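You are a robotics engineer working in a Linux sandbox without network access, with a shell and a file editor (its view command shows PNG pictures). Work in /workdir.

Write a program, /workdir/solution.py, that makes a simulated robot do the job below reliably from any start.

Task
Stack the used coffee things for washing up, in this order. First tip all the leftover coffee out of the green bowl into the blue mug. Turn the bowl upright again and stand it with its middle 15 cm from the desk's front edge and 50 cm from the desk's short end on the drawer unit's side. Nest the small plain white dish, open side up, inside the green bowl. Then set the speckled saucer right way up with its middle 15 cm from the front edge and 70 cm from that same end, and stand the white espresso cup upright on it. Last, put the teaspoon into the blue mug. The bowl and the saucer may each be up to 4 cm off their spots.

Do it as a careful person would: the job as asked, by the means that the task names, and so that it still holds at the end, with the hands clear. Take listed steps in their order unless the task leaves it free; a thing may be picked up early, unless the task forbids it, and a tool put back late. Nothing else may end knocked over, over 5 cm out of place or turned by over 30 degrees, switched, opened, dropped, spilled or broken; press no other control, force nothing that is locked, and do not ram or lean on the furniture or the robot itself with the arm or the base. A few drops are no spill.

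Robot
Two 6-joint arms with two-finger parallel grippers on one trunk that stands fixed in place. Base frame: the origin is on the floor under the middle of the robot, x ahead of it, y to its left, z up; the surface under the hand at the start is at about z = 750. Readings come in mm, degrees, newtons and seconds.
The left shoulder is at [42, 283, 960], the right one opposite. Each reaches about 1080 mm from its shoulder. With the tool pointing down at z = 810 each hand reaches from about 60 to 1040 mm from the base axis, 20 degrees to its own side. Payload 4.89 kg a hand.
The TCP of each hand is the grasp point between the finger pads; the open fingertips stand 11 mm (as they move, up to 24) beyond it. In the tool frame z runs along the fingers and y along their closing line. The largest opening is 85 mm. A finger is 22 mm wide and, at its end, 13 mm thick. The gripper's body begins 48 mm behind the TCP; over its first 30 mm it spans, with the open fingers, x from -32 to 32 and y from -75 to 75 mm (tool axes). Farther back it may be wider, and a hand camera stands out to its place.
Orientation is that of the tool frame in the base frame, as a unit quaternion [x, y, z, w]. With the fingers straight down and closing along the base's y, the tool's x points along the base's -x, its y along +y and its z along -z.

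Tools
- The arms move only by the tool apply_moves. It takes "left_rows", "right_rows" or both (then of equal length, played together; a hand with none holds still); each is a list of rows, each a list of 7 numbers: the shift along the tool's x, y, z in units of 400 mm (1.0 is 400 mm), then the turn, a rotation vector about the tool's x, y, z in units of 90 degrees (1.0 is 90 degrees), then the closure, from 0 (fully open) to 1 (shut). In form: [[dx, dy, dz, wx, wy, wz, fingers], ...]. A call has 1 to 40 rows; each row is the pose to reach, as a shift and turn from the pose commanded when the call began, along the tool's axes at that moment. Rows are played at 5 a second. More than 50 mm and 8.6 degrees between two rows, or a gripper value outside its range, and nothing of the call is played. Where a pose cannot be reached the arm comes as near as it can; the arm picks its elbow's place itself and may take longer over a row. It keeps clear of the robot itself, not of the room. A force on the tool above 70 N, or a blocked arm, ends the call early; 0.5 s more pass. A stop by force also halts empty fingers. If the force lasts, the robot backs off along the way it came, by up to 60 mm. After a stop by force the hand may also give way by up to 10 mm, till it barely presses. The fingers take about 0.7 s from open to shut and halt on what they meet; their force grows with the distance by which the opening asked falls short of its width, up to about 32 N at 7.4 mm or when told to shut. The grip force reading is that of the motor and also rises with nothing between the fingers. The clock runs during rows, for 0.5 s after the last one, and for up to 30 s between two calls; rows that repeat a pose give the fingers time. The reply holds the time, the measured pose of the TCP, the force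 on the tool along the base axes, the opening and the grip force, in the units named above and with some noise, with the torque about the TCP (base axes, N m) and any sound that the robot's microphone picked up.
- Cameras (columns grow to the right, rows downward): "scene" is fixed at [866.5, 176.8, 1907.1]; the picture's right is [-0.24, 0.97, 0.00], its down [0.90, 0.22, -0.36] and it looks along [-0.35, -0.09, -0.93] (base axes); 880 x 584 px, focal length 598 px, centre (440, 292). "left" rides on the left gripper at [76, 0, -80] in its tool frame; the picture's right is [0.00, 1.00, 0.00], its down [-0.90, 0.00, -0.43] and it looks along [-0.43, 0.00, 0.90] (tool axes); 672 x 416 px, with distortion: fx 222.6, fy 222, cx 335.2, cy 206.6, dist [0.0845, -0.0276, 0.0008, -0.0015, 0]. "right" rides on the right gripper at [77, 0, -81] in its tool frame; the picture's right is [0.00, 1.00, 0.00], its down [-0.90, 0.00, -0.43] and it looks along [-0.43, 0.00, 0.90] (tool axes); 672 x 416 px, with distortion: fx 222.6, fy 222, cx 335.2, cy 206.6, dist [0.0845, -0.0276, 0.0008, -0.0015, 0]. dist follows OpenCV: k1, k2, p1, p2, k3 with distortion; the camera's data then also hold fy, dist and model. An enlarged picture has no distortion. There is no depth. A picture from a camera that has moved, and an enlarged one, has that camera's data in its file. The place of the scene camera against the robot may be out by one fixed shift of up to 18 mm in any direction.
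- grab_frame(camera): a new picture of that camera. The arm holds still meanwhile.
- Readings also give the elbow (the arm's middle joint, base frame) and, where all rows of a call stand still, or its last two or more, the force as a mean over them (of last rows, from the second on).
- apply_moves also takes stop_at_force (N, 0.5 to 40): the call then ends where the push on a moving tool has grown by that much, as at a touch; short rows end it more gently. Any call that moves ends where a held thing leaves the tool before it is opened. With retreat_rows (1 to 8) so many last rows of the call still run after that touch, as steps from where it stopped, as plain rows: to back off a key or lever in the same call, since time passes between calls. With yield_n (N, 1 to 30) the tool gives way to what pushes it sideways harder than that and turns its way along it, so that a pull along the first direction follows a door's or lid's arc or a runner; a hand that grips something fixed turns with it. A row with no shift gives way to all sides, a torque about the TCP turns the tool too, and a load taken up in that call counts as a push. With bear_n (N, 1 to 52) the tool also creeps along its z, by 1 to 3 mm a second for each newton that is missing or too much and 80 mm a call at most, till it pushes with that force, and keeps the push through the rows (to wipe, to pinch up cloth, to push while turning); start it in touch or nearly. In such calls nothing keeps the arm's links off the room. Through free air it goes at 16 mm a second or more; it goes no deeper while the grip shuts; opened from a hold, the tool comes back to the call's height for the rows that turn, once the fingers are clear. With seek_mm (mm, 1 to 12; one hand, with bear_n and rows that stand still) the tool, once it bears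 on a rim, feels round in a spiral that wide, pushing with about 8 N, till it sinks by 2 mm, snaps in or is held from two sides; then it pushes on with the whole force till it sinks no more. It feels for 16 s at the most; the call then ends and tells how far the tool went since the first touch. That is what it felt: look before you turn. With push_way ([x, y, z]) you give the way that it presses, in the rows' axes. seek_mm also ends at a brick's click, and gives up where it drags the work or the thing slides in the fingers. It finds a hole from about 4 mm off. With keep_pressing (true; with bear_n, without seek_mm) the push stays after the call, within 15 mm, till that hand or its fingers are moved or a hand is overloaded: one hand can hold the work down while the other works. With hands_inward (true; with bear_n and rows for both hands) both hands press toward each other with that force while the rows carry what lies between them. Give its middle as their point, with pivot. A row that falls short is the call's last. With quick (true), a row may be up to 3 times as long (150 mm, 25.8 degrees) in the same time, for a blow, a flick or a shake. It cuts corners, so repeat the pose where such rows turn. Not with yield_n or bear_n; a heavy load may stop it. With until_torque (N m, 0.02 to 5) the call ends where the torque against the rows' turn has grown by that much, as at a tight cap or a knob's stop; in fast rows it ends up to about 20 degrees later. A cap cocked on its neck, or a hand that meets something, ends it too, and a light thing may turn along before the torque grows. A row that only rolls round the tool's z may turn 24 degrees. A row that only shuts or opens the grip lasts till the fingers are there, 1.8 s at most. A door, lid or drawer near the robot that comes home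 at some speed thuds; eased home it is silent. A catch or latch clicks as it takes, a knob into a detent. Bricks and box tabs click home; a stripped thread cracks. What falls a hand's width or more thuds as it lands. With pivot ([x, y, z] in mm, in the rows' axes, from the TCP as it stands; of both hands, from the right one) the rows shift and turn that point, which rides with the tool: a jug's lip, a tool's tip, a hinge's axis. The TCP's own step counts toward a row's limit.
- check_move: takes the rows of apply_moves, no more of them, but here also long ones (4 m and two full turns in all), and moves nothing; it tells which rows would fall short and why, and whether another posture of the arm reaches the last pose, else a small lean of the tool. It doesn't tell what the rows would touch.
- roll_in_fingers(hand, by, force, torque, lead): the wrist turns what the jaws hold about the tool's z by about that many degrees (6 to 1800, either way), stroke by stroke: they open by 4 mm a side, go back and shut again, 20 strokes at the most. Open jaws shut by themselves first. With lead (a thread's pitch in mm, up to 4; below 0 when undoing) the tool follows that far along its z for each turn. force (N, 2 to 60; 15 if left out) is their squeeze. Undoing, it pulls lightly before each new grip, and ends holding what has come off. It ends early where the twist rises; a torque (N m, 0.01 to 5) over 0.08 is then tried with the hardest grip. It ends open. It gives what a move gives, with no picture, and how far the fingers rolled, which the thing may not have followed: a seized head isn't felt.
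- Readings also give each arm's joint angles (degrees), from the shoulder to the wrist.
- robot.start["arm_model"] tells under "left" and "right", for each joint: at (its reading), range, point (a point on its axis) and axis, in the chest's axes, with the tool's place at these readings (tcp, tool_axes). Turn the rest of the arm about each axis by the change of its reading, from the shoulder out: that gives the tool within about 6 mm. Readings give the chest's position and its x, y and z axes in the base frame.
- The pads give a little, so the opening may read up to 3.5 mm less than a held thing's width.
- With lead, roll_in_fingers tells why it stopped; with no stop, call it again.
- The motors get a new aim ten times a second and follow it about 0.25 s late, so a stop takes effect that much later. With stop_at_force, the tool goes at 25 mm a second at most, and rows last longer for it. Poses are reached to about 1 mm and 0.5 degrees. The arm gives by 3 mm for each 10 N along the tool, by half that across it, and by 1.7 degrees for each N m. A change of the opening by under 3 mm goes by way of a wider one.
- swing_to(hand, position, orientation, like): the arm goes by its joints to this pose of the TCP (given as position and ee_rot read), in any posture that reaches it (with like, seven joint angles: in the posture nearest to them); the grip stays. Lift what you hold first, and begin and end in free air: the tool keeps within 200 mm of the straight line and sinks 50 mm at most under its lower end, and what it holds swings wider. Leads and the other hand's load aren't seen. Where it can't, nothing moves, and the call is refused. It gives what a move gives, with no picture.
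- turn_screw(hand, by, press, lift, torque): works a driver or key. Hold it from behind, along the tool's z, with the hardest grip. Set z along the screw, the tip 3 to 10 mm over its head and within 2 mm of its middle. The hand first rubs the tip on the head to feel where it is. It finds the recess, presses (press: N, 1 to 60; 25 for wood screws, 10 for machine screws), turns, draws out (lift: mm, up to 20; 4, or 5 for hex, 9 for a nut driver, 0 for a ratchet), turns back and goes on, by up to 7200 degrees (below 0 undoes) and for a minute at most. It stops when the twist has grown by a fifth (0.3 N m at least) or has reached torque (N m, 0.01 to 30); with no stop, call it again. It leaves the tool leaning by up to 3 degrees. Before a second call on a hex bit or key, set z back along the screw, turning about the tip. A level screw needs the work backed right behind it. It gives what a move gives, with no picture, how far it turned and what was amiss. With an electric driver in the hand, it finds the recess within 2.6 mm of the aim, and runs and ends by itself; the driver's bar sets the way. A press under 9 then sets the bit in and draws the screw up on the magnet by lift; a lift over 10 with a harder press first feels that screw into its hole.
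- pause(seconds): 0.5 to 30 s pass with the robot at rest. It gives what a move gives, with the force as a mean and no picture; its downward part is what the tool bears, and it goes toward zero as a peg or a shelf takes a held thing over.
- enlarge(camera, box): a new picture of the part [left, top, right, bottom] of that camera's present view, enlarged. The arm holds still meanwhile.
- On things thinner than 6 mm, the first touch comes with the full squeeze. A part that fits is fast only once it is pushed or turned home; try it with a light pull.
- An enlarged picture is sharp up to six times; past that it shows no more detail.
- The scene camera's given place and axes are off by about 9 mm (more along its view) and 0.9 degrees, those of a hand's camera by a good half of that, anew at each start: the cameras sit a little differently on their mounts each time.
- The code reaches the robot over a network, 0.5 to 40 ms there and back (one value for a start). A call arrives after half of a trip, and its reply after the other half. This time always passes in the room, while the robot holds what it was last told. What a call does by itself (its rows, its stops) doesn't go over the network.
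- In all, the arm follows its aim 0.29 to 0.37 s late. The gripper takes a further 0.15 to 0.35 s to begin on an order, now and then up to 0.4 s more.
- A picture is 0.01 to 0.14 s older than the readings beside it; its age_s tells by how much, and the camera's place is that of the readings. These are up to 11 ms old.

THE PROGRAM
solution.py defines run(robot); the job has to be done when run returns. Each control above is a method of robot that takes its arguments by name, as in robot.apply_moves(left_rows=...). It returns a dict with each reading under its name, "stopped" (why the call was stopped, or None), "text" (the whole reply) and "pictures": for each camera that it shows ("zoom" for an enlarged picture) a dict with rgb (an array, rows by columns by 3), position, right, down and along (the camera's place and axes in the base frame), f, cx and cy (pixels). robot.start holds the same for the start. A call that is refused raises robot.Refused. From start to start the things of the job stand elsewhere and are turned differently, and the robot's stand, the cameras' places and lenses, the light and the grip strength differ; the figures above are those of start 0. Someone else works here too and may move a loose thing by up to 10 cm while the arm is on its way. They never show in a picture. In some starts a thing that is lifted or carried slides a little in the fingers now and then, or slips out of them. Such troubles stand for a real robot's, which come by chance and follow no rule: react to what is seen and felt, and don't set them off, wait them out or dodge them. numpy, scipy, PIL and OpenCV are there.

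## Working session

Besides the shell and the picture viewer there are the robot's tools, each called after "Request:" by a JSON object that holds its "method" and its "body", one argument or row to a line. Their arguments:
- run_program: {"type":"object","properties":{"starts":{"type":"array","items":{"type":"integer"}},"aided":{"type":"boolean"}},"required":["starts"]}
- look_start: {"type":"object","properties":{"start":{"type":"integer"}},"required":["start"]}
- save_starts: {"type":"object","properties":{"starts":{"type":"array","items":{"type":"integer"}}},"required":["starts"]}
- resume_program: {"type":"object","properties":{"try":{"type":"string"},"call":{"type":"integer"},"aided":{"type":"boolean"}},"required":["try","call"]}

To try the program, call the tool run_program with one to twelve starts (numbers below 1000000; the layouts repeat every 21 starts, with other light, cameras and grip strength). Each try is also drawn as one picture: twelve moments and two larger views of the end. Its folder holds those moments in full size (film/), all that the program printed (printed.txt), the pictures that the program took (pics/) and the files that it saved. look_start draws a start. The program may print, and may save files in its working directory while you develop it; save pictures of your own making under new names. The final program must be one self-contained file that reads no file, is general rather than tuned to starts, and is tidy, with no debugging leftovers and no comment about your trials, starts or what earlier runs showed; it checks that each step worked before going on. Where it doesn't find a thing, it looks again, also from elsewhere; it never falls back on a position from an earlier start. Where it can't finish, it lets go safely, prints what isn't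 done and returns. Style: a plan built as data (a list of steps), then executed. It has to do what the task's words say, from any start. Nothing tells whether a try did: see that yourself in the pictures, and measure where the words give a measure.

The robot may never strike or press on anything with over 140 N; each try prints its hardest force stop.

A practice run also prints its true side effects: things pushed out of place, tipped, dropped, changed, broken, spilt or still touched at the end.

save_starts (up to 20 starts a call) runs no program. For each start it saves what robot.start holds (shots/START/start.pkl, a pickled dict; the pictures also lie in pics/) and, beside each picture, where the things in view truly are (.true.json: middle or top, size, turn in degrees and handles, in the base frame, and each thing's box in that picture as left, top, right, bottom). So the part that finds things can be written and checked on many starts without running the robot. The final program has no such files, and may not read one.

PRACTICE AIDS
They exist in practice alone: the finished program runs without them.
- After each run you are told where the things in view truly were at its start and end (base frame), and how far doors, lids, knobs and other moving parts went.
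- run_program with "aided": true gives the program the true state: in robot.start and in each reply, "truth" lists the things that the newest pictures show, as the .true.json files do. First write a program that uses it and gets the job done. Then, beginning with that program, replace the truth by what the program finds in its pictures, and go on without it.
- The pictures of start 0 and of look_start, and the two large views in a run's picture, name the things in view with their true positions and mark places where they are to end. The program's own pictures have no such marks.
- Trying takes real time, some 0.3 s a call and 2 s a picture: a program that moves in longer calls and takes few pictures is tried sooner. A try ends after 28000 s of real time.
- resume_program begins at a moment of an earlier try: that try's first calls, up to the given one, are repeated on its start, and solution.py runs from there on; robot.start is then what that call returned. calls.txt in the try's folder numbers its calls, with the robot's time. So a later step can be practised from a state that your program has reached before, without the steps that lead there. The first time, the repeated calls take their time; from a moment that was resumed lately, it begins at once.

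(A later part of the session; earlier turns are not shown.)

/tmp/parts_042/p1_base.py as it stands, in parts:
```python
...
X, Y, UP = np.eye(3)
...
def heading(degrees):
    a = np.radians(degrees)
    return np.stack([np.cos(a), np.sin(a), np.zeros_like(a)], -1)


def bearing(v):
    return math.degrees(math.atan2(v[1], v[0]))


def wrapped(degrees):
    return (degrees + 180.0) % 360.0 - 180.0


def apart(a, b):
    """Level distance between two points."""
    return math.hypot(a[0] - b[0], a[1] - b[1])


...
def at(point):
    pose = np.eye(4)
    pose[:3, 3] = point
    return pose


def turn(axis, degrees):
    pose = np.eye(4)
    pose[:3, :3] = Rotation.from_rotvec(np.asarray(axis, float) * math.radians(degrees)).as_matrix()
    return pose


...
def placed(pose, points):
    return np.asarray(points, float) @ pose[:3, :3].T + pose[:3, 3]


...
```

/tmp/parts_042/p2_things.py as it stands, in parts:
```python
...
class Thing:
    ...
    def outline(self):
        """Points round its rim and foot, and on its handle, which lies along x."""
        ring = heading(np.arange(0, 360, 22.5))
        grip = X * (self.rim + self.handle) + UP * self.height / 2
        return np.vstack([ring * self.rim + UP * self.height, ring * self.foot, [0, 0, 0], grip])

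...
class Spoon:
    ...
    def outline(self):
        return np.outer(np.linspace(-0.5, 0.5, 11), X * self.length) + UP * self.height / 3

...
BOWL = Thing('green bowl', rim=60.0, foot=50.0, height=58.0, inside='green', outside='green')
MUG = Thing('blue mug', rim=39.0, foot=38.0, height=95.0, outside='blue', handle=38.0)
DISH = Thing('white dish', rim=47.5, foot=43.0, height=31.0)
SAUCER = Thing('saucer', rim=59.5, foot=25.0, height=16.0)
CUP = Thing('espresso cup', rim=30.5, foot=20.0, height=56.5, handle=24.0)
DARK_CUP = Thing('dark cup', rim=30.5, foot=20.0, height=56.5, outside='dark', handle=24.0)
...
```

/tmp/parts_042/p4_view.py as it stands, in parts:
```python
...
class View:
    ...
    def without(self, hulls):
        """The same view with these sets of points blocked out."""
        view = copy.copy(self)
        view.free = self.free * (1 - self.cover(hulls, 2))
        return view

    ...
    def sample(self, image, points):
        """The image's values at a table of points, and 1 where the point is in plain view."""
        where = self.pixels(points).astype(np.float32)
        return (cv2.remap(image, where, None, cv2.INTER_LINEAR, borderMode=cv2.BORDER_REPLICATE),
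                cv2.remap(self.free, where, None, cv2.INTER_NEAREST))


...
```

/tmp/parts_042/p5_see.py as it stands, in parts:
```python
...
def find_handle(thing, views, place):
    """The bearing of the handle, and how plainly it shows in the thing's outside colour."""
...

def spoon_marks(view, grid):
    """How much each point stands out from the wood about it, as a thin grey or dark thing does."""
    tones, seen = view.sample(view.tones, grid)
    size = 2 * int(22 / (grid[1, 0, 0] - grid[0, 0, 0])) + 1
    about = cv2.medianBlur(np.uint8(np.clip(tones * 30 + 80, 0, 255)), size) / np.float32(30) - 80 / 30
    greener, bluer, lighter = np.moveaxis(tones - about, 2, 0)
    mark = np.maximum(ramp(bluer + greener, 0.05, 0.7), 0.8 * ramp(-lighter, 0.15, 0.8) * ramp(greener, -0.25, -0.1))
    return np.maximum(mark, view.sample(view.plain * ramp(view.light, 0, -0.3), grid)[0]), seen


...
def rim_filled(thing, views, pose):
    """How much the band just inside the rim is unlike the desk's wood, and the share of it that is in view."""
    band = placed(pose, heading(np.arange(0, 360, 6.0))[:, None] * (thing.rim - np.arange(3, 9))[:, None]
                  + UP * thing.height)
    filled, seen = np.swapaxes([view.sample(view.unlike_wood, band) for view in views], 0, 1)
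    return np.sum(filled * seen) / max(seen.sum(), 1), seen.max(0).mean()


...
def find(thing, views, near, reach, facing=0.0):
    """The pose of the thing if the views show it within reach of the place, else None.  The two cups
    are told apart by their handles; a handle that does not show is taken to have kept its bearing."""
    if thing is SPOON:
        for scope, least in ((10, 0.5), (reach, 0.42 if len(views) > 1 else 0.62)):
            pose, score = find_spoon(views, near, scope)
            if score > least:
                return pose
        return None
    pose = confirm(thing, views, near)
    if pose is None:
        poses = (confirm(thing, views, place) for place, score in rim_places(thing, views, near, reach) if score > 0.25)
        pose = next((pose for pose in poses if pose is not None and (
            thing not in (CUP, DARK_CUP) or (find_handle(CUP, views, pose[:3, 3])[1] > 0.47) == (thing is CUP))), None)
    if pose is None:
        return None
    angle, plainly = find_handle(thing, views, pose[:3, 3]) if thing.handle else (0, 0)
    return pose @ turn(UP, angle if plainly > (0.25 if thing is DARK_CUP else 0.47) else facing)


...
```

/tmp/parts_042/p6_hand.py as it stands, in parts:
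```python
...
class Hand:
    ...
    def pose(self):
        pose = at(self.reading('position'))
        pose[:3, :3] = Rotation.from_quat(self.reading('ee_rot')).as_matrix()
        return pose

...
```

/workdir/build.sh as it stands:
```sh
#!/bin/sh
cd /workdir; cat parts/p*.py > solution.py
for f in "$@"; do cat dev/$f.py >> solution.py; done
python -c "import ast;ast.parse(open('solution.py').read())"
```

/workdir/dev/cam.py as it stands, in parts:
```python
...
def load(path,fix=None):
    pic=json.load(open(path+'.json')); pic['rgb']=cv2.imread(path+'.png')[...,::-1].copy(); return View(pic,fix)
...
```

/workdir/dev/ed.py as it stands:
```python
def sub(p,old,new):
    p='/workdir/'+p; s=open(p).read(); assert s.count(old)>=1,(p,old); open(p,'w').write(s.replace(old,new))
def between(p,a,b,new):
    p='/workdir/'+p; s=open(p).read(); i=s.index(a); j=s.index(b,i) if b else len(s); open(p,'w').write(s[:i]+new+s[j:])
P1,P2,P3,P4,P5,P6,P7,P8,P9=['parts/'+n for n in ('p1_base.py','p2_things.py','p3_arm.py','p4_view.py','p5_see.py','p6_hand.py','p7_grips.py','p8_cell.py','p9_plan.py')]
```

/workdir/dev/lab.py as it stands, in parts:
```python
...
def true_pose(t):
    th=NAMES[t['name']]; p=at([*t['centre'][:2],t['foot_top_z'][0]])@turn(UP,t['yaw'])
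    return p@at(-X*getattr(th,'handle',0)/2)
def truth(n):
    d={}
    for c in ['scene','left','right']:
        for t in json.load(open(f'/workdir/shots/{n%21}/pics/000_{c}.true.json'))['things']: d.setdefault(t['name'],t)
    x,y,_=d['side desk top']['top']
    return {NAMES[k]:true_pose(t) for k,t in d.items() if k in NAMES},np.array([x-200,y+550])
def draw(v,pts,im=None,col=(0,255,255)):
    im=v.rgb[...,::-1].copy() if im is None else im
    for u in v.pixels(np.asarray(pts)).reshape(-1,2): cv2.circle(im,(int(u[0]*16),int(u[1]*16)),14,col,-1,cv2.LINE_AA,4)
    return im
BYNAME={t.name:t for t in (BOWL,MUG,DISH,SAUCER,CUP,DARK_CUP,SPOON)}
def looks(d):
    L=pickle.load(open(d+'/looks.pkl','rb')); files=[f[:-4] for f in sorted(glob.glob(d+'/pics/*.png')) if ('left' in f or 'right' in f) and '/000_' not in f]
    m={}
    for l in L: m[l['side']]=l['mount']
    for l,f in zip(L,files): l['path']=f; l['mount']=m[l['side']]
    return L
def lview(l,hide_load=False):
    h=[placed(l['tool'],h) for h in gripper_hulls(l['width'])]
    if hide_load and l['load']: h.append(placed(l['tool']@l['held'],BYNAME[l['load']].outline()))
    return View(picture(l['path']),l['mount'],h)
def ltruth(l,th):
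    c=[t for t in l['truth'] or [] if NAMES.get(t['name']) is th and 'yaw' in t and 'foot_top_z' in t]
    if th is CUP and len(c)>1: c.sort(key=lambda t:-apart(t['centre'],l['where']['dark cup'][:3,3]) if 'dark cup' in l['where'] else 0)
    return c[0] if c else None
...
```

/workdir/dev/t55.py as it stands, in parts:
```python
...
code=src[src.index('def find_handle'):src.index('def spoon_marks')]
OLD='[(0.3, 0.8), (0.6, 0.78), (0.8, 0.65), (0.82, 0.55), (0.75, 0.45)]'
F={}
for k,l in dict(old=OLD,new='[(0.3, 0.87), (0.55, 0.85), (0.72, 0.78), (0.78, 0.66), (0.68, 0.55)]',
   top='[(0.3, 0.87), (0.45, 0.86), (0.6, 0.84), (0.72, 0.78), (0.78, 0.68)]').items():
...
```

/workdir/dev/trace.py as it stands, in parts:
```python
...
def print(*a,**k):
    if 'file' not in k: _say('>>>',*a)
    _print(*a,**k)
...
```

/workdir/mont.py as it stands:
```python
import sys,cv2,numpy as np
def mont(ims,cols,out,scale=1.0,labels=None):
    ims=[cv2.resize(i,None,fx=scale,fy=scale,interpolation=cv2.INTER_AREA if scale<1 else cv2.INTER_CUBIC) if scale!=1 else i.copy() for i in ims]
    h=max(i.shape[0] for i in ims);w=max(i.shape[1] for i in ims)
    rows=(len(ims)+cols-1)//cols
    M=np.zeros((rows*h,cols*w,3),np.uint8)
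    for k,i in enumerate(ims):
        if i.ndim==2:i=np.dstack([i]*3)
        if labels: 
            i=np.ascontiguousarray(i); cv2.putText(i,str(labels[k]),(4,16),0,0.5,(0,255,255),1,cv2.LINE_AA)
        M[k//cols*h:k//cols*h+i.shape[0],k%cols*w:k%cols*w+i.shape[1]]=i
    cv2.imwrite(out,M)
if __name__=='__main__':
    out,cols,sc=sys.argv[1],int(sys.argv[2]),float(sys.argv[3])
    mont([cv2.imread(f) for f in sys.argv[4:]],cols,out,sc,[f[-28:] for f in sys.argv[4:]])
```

View /workdir/v/a.png

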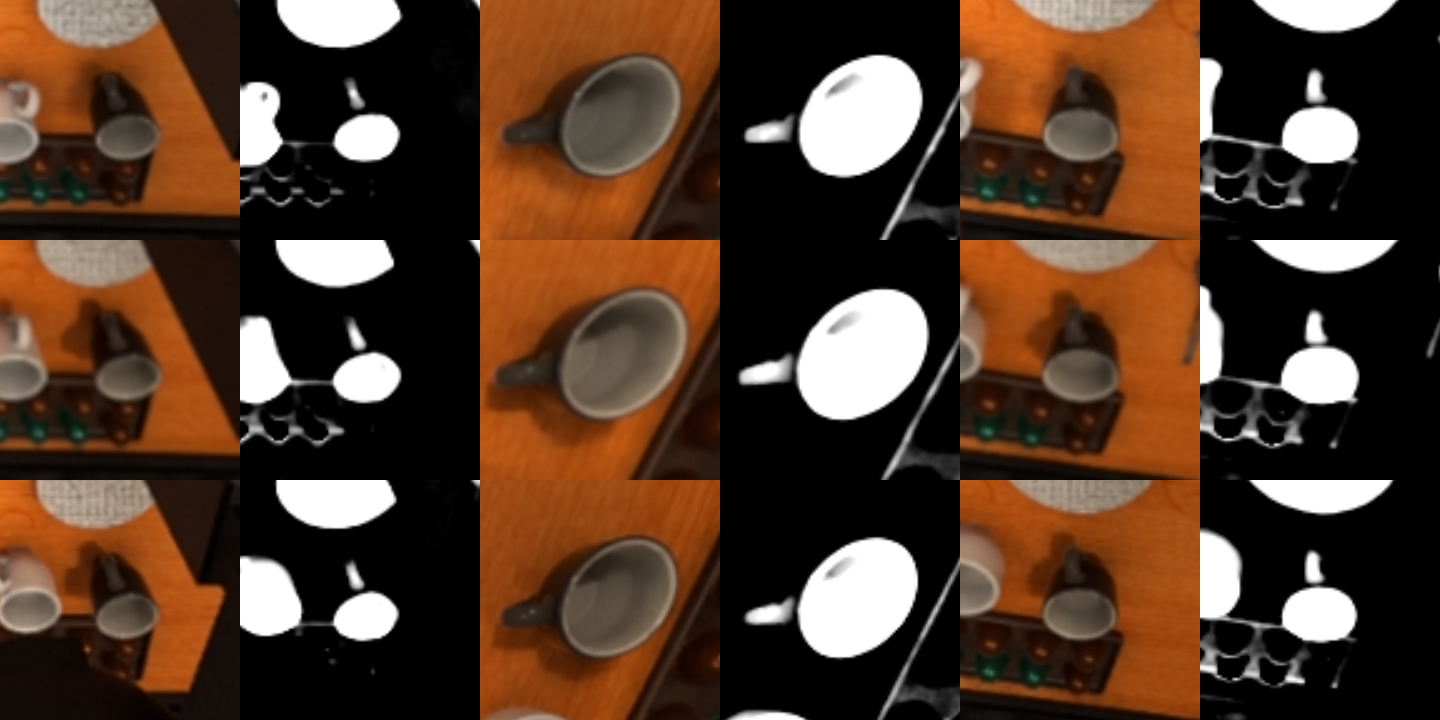

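```bash
cd /workdir; cat > dev/t57.py <<'E'
exec(open('/workdir/dev/lab.py').read())
def wall_light(cup, views, place):
    ring = heading(np.arange(0, 360, 6.0))
    wall = place + np.array([ring * (cup.rim - (cup.rim - cup.foot) * down) + UP * cup.height * (1 - down) for down in (0.2, 0.35, 0.5, 0.65)])
    lights = []
    for view in views:
        light, seen = view.without([place + ring * cup.rim + UP * cup.height]).sample(view.light, wall)
        lights.append(light[seen > 0])
    lights=np.concatenate(lights)
    return (np.median(lights) if len(lights) else np.nan), len(lights)
rng=np.random.default_rng(0)
R={n:[] for n in ('white all','dark all','white one','dark one','white near','dark near')}
for d in sorted(glob.glob('runs/03[89]_*')+glob.glob('runs/04[012]*')):
    fs=sorted(f[:-4] for f in glob.glob(d+'/pics/*.png') if '/000' not in f and 'scene' not in f)
    ms=pickle.load(open(d+'/m2.pkl','rb'))
    vs=[view(f,m) for m,ff in zip(ms,(fs[1:4],fs[4:7])) for f in ff]
    T,c=truth(int(d.split('start')[1])); dk=np.array([c[0]+576,c[1]-697.5,750]); wh=T[CUP][:3,3]
    hv=[]
    if os.path.exists(d+'/looks.pkl'):
        for l in looks(d)[7:]:
            if not l['load'] and apart(l['tool'][:3,3],wh)<200:
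                t=ltruth(l,CUP)
                if t and apart(true_pose(t)[:3,3],wh)<5: hv.append(lview(l))
    e=np.r_[rng.normal(size=2)*1.5,0]
    for n,p in (('white',wh),('dark',dk)):
        R[n+' all'].append(wall_light(CUP,vs,p+e))
        for k,ww in (('one',vs),('near',hv)):
          for v in ww:
            if rim_filled(CUP,[v],at(p))[1]>0.6: R[n+' '+k].append(wall_light(CUP,[v],p+e))
for n,x in R.items():
    x=np.array(x); print(n,len(x),'few',np.sum(x[:,1]<10),np.quantile(x[x[:,1]>=10,0],[0,0.05,0.5,0.95,1]).round(2),np.quantile(x[:,1],[0,0.05,0.5]))
E
time python dev/t57.py
```

```text
white all 49 few 0 [0.29 0.29 0.35 0.46 0.55] [448.  464.4 573. ]
dark all 49 few 0 [-1.17 -1.16 -1.12 -1.05 -1.  ] [397.  413.8 563. ]
white one 194 few 0 [-0.05  0.16  0.35  0.54  0.63] [ 68.  72. 121.]
dark one 224 few 0 [-1.45 -1.36 -1.1  -0.93 -0.86] [ 62.  70. 126.]
white near 60 few 16 [-0.05  0.    0.15  0.61  1.16] [  0.    0.  124.5]
dark near 45 few 0 [-1.68 -1.58 -1.39 -1.04 -0.72] [ 18.   51.2 168. ]
real	0m27.873s
user	0m26.555s
sys	0m0.640s
```

```bash
cd /workdir; cat > /tmp/e.py <<'E'
exec(open('/workdir/dev/ed.py').read())
sub(P5,"[(0.3, 0.8), (0.6, 0.78), (0.8, 0.65), (0.82, 0.55), (0.75, 0.45)]","[(0.3, 0.87), (0.55, 0.85), (0.72, 0.78), (0.78, 0.66), (0.68, 0.55)]")
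sub(P5,'''def spoon_marks(view, grid):''','''def is_dark(cup, views, pose):
    """True if what shows of the cup's outside is much darker than the desk."""
    rim, foot = placed(pose, cup.outline()[:32]).reshape(2, 16, 3)
    wall = np.array([rim + down * (foot - rim) for down in (0.2, 0.35, 0.5, 0.65)])
    light, seen = np.swapaxes([view.without([rim]).sample(view.light, wall) for view in views], 0, 1)
    return np.sum(seen * (light < -0.4)) > np.sum(seen) / 2


def spoon_marks(view, grid):''')
sub(P5,'''    """The pose of the thing if the views show it within reach of the place, else None.  The two cups
    are told apart by their handles; a handle that does not show is taken to have kept its bearing."""''','''    """The pose of the thing if the views show it within reach of the place, else None.  The two cups
    are told apart by their outsides; a handle that does not show is taken to have kept its bearing."""''')
sub(P5,"(find_handle(CUP, views, pose[:3, 3])[1] > 0.47) == (thing is CUP))), None)","is_dark(thing, views, pose) == (thing is DARK_CUP))), None)")
sub(P5,"angle if plainly > (0.25 if thing is DARK_CUP else 0.47) else facing","angle if plainly > 0.47 else facing")
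E
python /tmp/e.py; cat > dev/t58.py <<'E'
exec(open('/workdir/dev/lab.py').read())
rng=np.random.default_rng(0)
bad=0;n=0
for d in sorted(glob.glob('runs/03[89]_*')+glob.glob('runs/04[012]*')):
    fs=sorted(f[:-4] for f in glob.glob(d+'/pics/*.png') if '/000' not in f and 'scene' not in f)
    ms=pickle.load(open(d+'/m2.pkl','rb'))
    vs=[view(f,m) for m,ff in zip(ms,(fs[1:4],fs[4:7])) for f in ff]
    T,c=truth(int(d.split('start')[1])); dk=np.array([c[0]+576,c[1]-697.5,750]); mid=np.array([c[0]+380,c[1]-720,750])
    W={t:T[t] for t in (BOWL,MUG,DISH,SAUCER)}; out=d[5:]
    for th,tp,ta in ((CUP,T[CUP][:3,3],bearing(T[CUP][:3,0])),(DARK_CUP,dk,200)):
        p=find(th,[v.without([placed(p,t.outline()) for t,p in W.items()]) for v in vs],mid,430)
        out+=' None' if p is None else ' %.1f/%d'%(apart(p[:3,3],tp),wrapped(bearing(p[:3,0])-ta))
        if p is not None: W[th]=p
    if os.path.exists(d+'/looks.pkl'):
        for i,l in enumerate(looks(d)):
            t=ltruth(l,CUP) if i>6 else None
            if t and not l['load'] and apart(l['tool'][:3,3],true_pose(t)[:3,3])<130 and t['foot_top_z'][0]<752 and 'espresso cup' in l['where']:
                tp=true_pose(t); v=lview(l).without([placed(p,BYNAME[k].outline()) for k,p in l['where'].items() if k!='espresso cup'])
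                a,s=find_handle(CUP,[v],tp[:3,3]+np.r_[rng.normal(size=2),0]); out+=' [%d %.2f %d]'%(i,s,wrapped(a-bearing(tp[:3,0])))
    print(out)
E
time python dev/t58.py
```

```text
038_start210 1.2/-1 0.8/0 [26 0.71 -6] [27 0.71 4] [28 0.61 -1]
038_start211 1.9/0 1.0/0 [26 0.52 0] [27 0.35 135]
038_start213 2.3/-5 0.2/0 [29 0.66 130] [30 0.35 145]
038_start214 2.3/-5 1.7/0 [26 0.50 140] [27 0.35 150]
038_start220 3.1/-5 0.3/0 [26 0.43 0] [27 0.35 150]
038_start221 3.1/0 1.0/0 [26 0.40 145] [27 0.35 150]
038_start223 2.6/-5 1.1/0 [31 0.79 0] [32 0.76 0]
038_start225 1.5/-5 2.0/0 [26 0.41 -5] [27 0.35 145]
038_start229 1.8/-5 1.7/0 [41 0.45 135] [42 0.35 150]
038_start230 2.9/-5 0.2/0 [31 0.42 -5] [32 0.35 150]
039_start223 2.6/-5 0.9/0 [25 0.81 0] [26 0.77 0]
039_start230 2.9/-5 0.2/0 [25 0.50 135] [26 0.66 -6] [27 0.78 -1] [28 0.75 -1] [29 0.35 154] [32 0.83 -170] [33 0.88 -15] [38 0.86 -15] [40 0.85 -10] [41 0.86 -10] [45 0.35 -173] [46 0.35 67] [53 0.35 -178] [54 0.35 172] [61 0.35 162] [62 0.35 67] [69 0.35 -173] [70 0.35 157] [77 0.35 162] [78 0.35 67] [85 0.35 -178] [86 0.35 -178] [93 0.35 -173] [94 0.35 67] [101 0.35 -178] [102 0.35 67] [109 0.35 157] [110 0.35 -178]
039_start301 0.8/-1 1.5/0 [25 0.37 -21] [26 0.38 -66]
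039_start302 2.4/0 0.7/0 [25 0.36 -5] [26 0.35 150]
039_start303 1.4/-1 1.6/0 [25 0.75 -1] [26 0.78 -2] [27 0.84 -2] [28 0.78 -2] [29 0.80 -2]
039_start304 2.6/-5 1.2/0 [25 0.48 -5] [26 0.41 0]
039_start305 1.2/0 0.8/0 [25 0.73 0] [26 0.65 0]
039_start306 2.5/0 1.8/0 [28 0.59 145] [29 0.35 150]
040_start223 2.6/-5 0.9/0 [28 0.79 0] [29 0.71 0]
040_start230 3.1/-5 0.3/0 [25 0.51 135] [26 0.35 150] [31 0.69 -3] [32 0.71 -3] [33 0.75 -3]
040_start307 2.9/-5 0.9/0 [24 0.58 -45] [28 0.74 0] [29 0.79 0]
040_start308 1.8/0 1.7/0 [25 0.46 140] [26 0.35 150]
040_start309 1.3/0 2.5/0 [25 0.38 -5] [26 0.35 135]
040_start310 2.5/-5 1.3/0 [25 0.78 0] [26 0.78 0]
040_start311 2.1/-7 2.3/0 [25 0.78 -2] [26 0.46 -2]
040_start312 3.3/-5 1.4/0 [28 0.80 0] [29 0.73 0]
040_start313 2.8/0 1.6/0 [28 0.80 0] [29 0.74 0]
040_start314 3.0/0 1.9/0 [25 0.57 125] [26 0.58 135] [27 0.35 150]
041_start420 0.8/4 0.2/0
041_start421 3.3/-5 0.7/0
041_start422 1.4/2 1.6/0
041_start423 2.9/0 0.0/0
041_start424 3.5/-5 2.0/0
041_start425 3.1/-5 1.6/0
041_start426 2.2/-5 1.5/0
041_start427 1.0/-1 1.9/0
041_start428 2.6/-5 1.2/0
041_start429 3.3/-6 1.5/0
042_start430 3.5/-5 1.4/0
042_start431 1.9/-5 1.4/0
042_start432 2.4/-5 0.8/0
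042_start433 3.3/0 1.2/0
042_start434 2.1/-5 1.3/0
042_start435 3.5/-5 1.5/0
042_start436 1.3/0 2.6/0
042_start437 4.0/-7 0.3/0
042_start438 3.0/-5 0.7/0
042_start439 2.0/-5 2.1/0
042_start440 2.8/-5 0.4/0
real	3m11.538s
user	4m0.899s
sys	0m2.580s
```

```bash
cd /workdir; cat > dev/t59.py <<'E'
exec(open('/workdir/dev/lab.py').read())
ims=[]
loop=[(0.3, 0.87), (0.55, 0.85), (0.72, 0.78), (0.78, 0.66), (0.68, 0.55)]
for d,i in (('038_start213',29),('039_start306',28),('040_start314',26)):
    l=looks('runs/'+d)[i]; tp=true_pose(ltruth(l,CUP)); v=lview(l).without([placed(p,BYNAME[k].outline()) for k,p in l['where'].items() if k!='espresso cup'])
    a,s=find_handle(CUP,[v],tp[:3,3]); print(a,s)
    im=v.rgb[...,::-1].copy(); im[v.free==0,0]=np.minimum(im[v.free==0,0],200)+40
    draw(v,placed(tp,CUP.outline()),im); draw(v,[tp[:3,3]+heading(a)*(CUP.rim+o*24)+UP*u*CUP.height for o,u in loop],im,(0,0,255)); ims.append(im)
mont(ims,3,'v/a.png',0.8)
E
python dev/t59.py
```

```text
0.0 0.6723128
15.0 0.44121617
5.0 0.44425926
```

View /workdir/v/a.png

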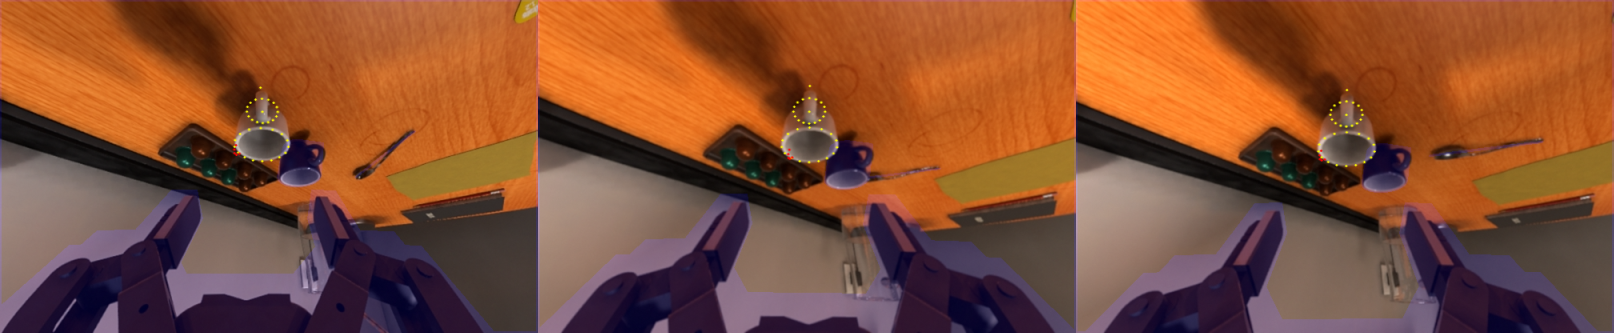

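```bash
cd /workdir; cat > /tmp/e.py <<'E'
exec(open('/workdir/dev/ed.py').read())
sub(P5,"    return pose @ turn(UP, angle if plainly > 0.47 else facing)","""    stayed = apart(pose[:3, 3], near) < 10
    return pose @ turn(UP, angle if plainly > (0.72 if stayed else 0.45) else facing)""")
sub(P5,"a handle that does not show is taken to have kept its bearing.","a handle that does not show well is taken to have kept its bearing.")
E
python /tmp/e.py; sed -n '/^def find(/,/^def bottom_tones/p' parts/p5_see.py; ./build.sh trace; cat dev/all14.sh; ls dev; time sh dev/all14.sh 2>&1 | tail -30
```

```text
def find(thing, views, near, reach, facing=0.0):
    """The pose of the thing if the views show it within reach of the place, else None.  The two cups
    are told apart by their outsides; a handle that does not show well is taken to have kept its bearing."""
    if thing is SPOON:
        for scope, least in ((10, 0.5), (reach, 0.42 if len(views) > 1 else 0.62)):
            pose, score = find_spoon(views, near, scope)
            if score > least:
                return pose
        return None
    pose = confirm(thing, views, near)
    if pose is None:
        poses = (confirm(thing, views, place) for place, score in rim_places(thing, views, near, reach) if score > 0.25)
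        pose = next((pose for pose in poses if pose is not None and (
            thing not in (CUP, DARK_CUP) or is_dark(thing, views, pose) == (thing is DARK_CUP))), None)
    if pose is None:
        return None
    angle, plainly = find_handle(thing, views, pose[:3, 3]) if thing.handle else (0, 0)
    stayed = apart(pose[:3, 3], near) < 10
    return pose @ turn(UP, angle if plainly > (0.72 if stayed else 0.45) else facing)


def bottom_tones(thing, view, pose, level):
cd /workdir; (python dev/t14.py 0 1 2 3 4 5 6 7 8 9 10 > v/1.txt & python dev/t14.py 11 12 13 14 15 16 17 18 19 20 > v/2.txt; wait); cat v/1.txt v/2.txt | cut -c1-200
all14.sh
base.py
cam.py
e1.py
e2.py
e3.py
e4.py
e5.py
e6.py
e7.py
e8.py
e9.py
ed.py
fake.py
fix0.npy
geo.py
harness.py
judge.py
kin.py
lab.py
s1.py
sum.py
t1.py
t10.py
t11.py
t12.py
t13.py
t14.py
t15.py
t16.py
t17.py
t18.py
t19.py
t2.py
t20.py
t21.py
t22.py
t23.py
t24.py
t25.py
t26.py
t27.py
t28.py
t29.py
t3.py
t30.py
t31.py
t32.py
t33.py
t34.py
t35.py
t36.py
t37.py
t4.py
t40.py
t41.py
t42.py
t43.py
t44.py
t45.py
t46.py
t47.py
t48.py
t49.py
t5.py
t50.py
t51.py
t52.py
t53.py
t54.py
t55.py
t56.py
t57.py
t58.py
t59.py
t6.py
t7.py
t8.py
t9.py
trace.py
x1.py
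x2.py
x3.py
x4.py
0 206s 87calls cpu 12 bowl:r0/165 dish:l2/0 saucer:l1/195 cup:r2/0 teaspoon:r0/0
1 202s 86calls cpu 11 bowl:r3/60 dish:l1/150 saucer:r1/210 cup:r3/180 teaspoon:r19/0
2 205s 86calls cpu 11 bowl:r3/120 dish:l3/135 saucer:r1/210 cup:r3/225 teaspoon:r18/0
3 209s 87calls cpu 13 bowl:r3/45 dish:l1/150 saucer:r1/225 cup:r3/180 teaspoon:l0/0
4 211s 87calls cpu 12 bowl:r0/15 dish:l2/345 saucer:l1/195 cup:r3/180 teaspoon:r24/0
5 203s 86calls cpu 12 bowl:r0/15 dish:l1/150 saucer:r1/210 cup:r3/180 teaspoon:r19/0
6 206s 86calls cpu 16 bowl:r3/330 dish:l5/180 saucer:r1/225 cup:r4/0 teaspoon:r0/0
7 213s 87calls cpu 13 bowl:r0/30 dish:l2/0 saucer:l1/195 cup:r3/15 teaspoon:l13/0
8 217s 88calls cpu 12 bowl:r3/330 dish:l2/0 saucer:l1/195 cup:r3/165 teaspoon:l15/0
9 207s 87calls cpu 11 bowl:r0/30 dish:l2/345 saucer:r1/240 cup:r3/135 teaspoon:l13/0
10 209s 87calls cpu 12 bowl:r0/30 dish:l2/345 saucer:l1/195 cup:r3/165 teaspoon:r1/0
11 206s 86calls cpu 11 bowl:r3/330 dish:l3/135 saucer:r1/210 cup:r1/165 teaspoon:r0/0
12 211s 87calls cpu 12 bowl:r3/60 dish:l2/345 saucer:l1/195 cup:r3/180 teaspoon:l0/0
13 196s 84calls cpu 12 bowl:r0/285 dish:r3/135 saucer:r1/225 cup:r4/0 teaspoon:r18/0
14 212s 87calls cpu 14 bowl:r3/330 dish:l2/345 saucer:r1/225 cup:r3/165 teaspoon:l19/0
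15 207s 87calls cpu 12 bowl:r3/330 dish:l2/0 saucer:l1/195 cup:r3/180 teaspoon:l0/0
16 197s 84calls cpu 11 bowl:r3/30 dish:r3/135 saucer:r1/225 cup:r4/0 teaspoon:r19/0
17 202s 86calls cpu 14 bowl:r3/315 dish:l3/15 saucer:r1/225 cup:r1/45 teaspoon:r0/0
18 211s 88calls cpu 19 bowl:r3/45 dish:l6/90 saucer:r1/225 cup:r4/0 teaspoon:r0/0
19 209s 87calls cpu 12 bowl:r0/30 dish:l3/135 saucer:r1/210 cup:r3/180 teaspoon:r18/0
20 201s 86calls cpu 13 bowl:r0/15 dish:l2/345 saucer:r1/225 cup:r3/180 teaspoon:r1/0
real	2m25.499s
user	4m12.842s
sys	0m2.542s
```

```bash
cd /workdir; ./build.sh; cp solution.py /tmp/solution_043.py; cp -r parts /tmp/parts_043; grep -c trace solution.py
```

```text
2
```

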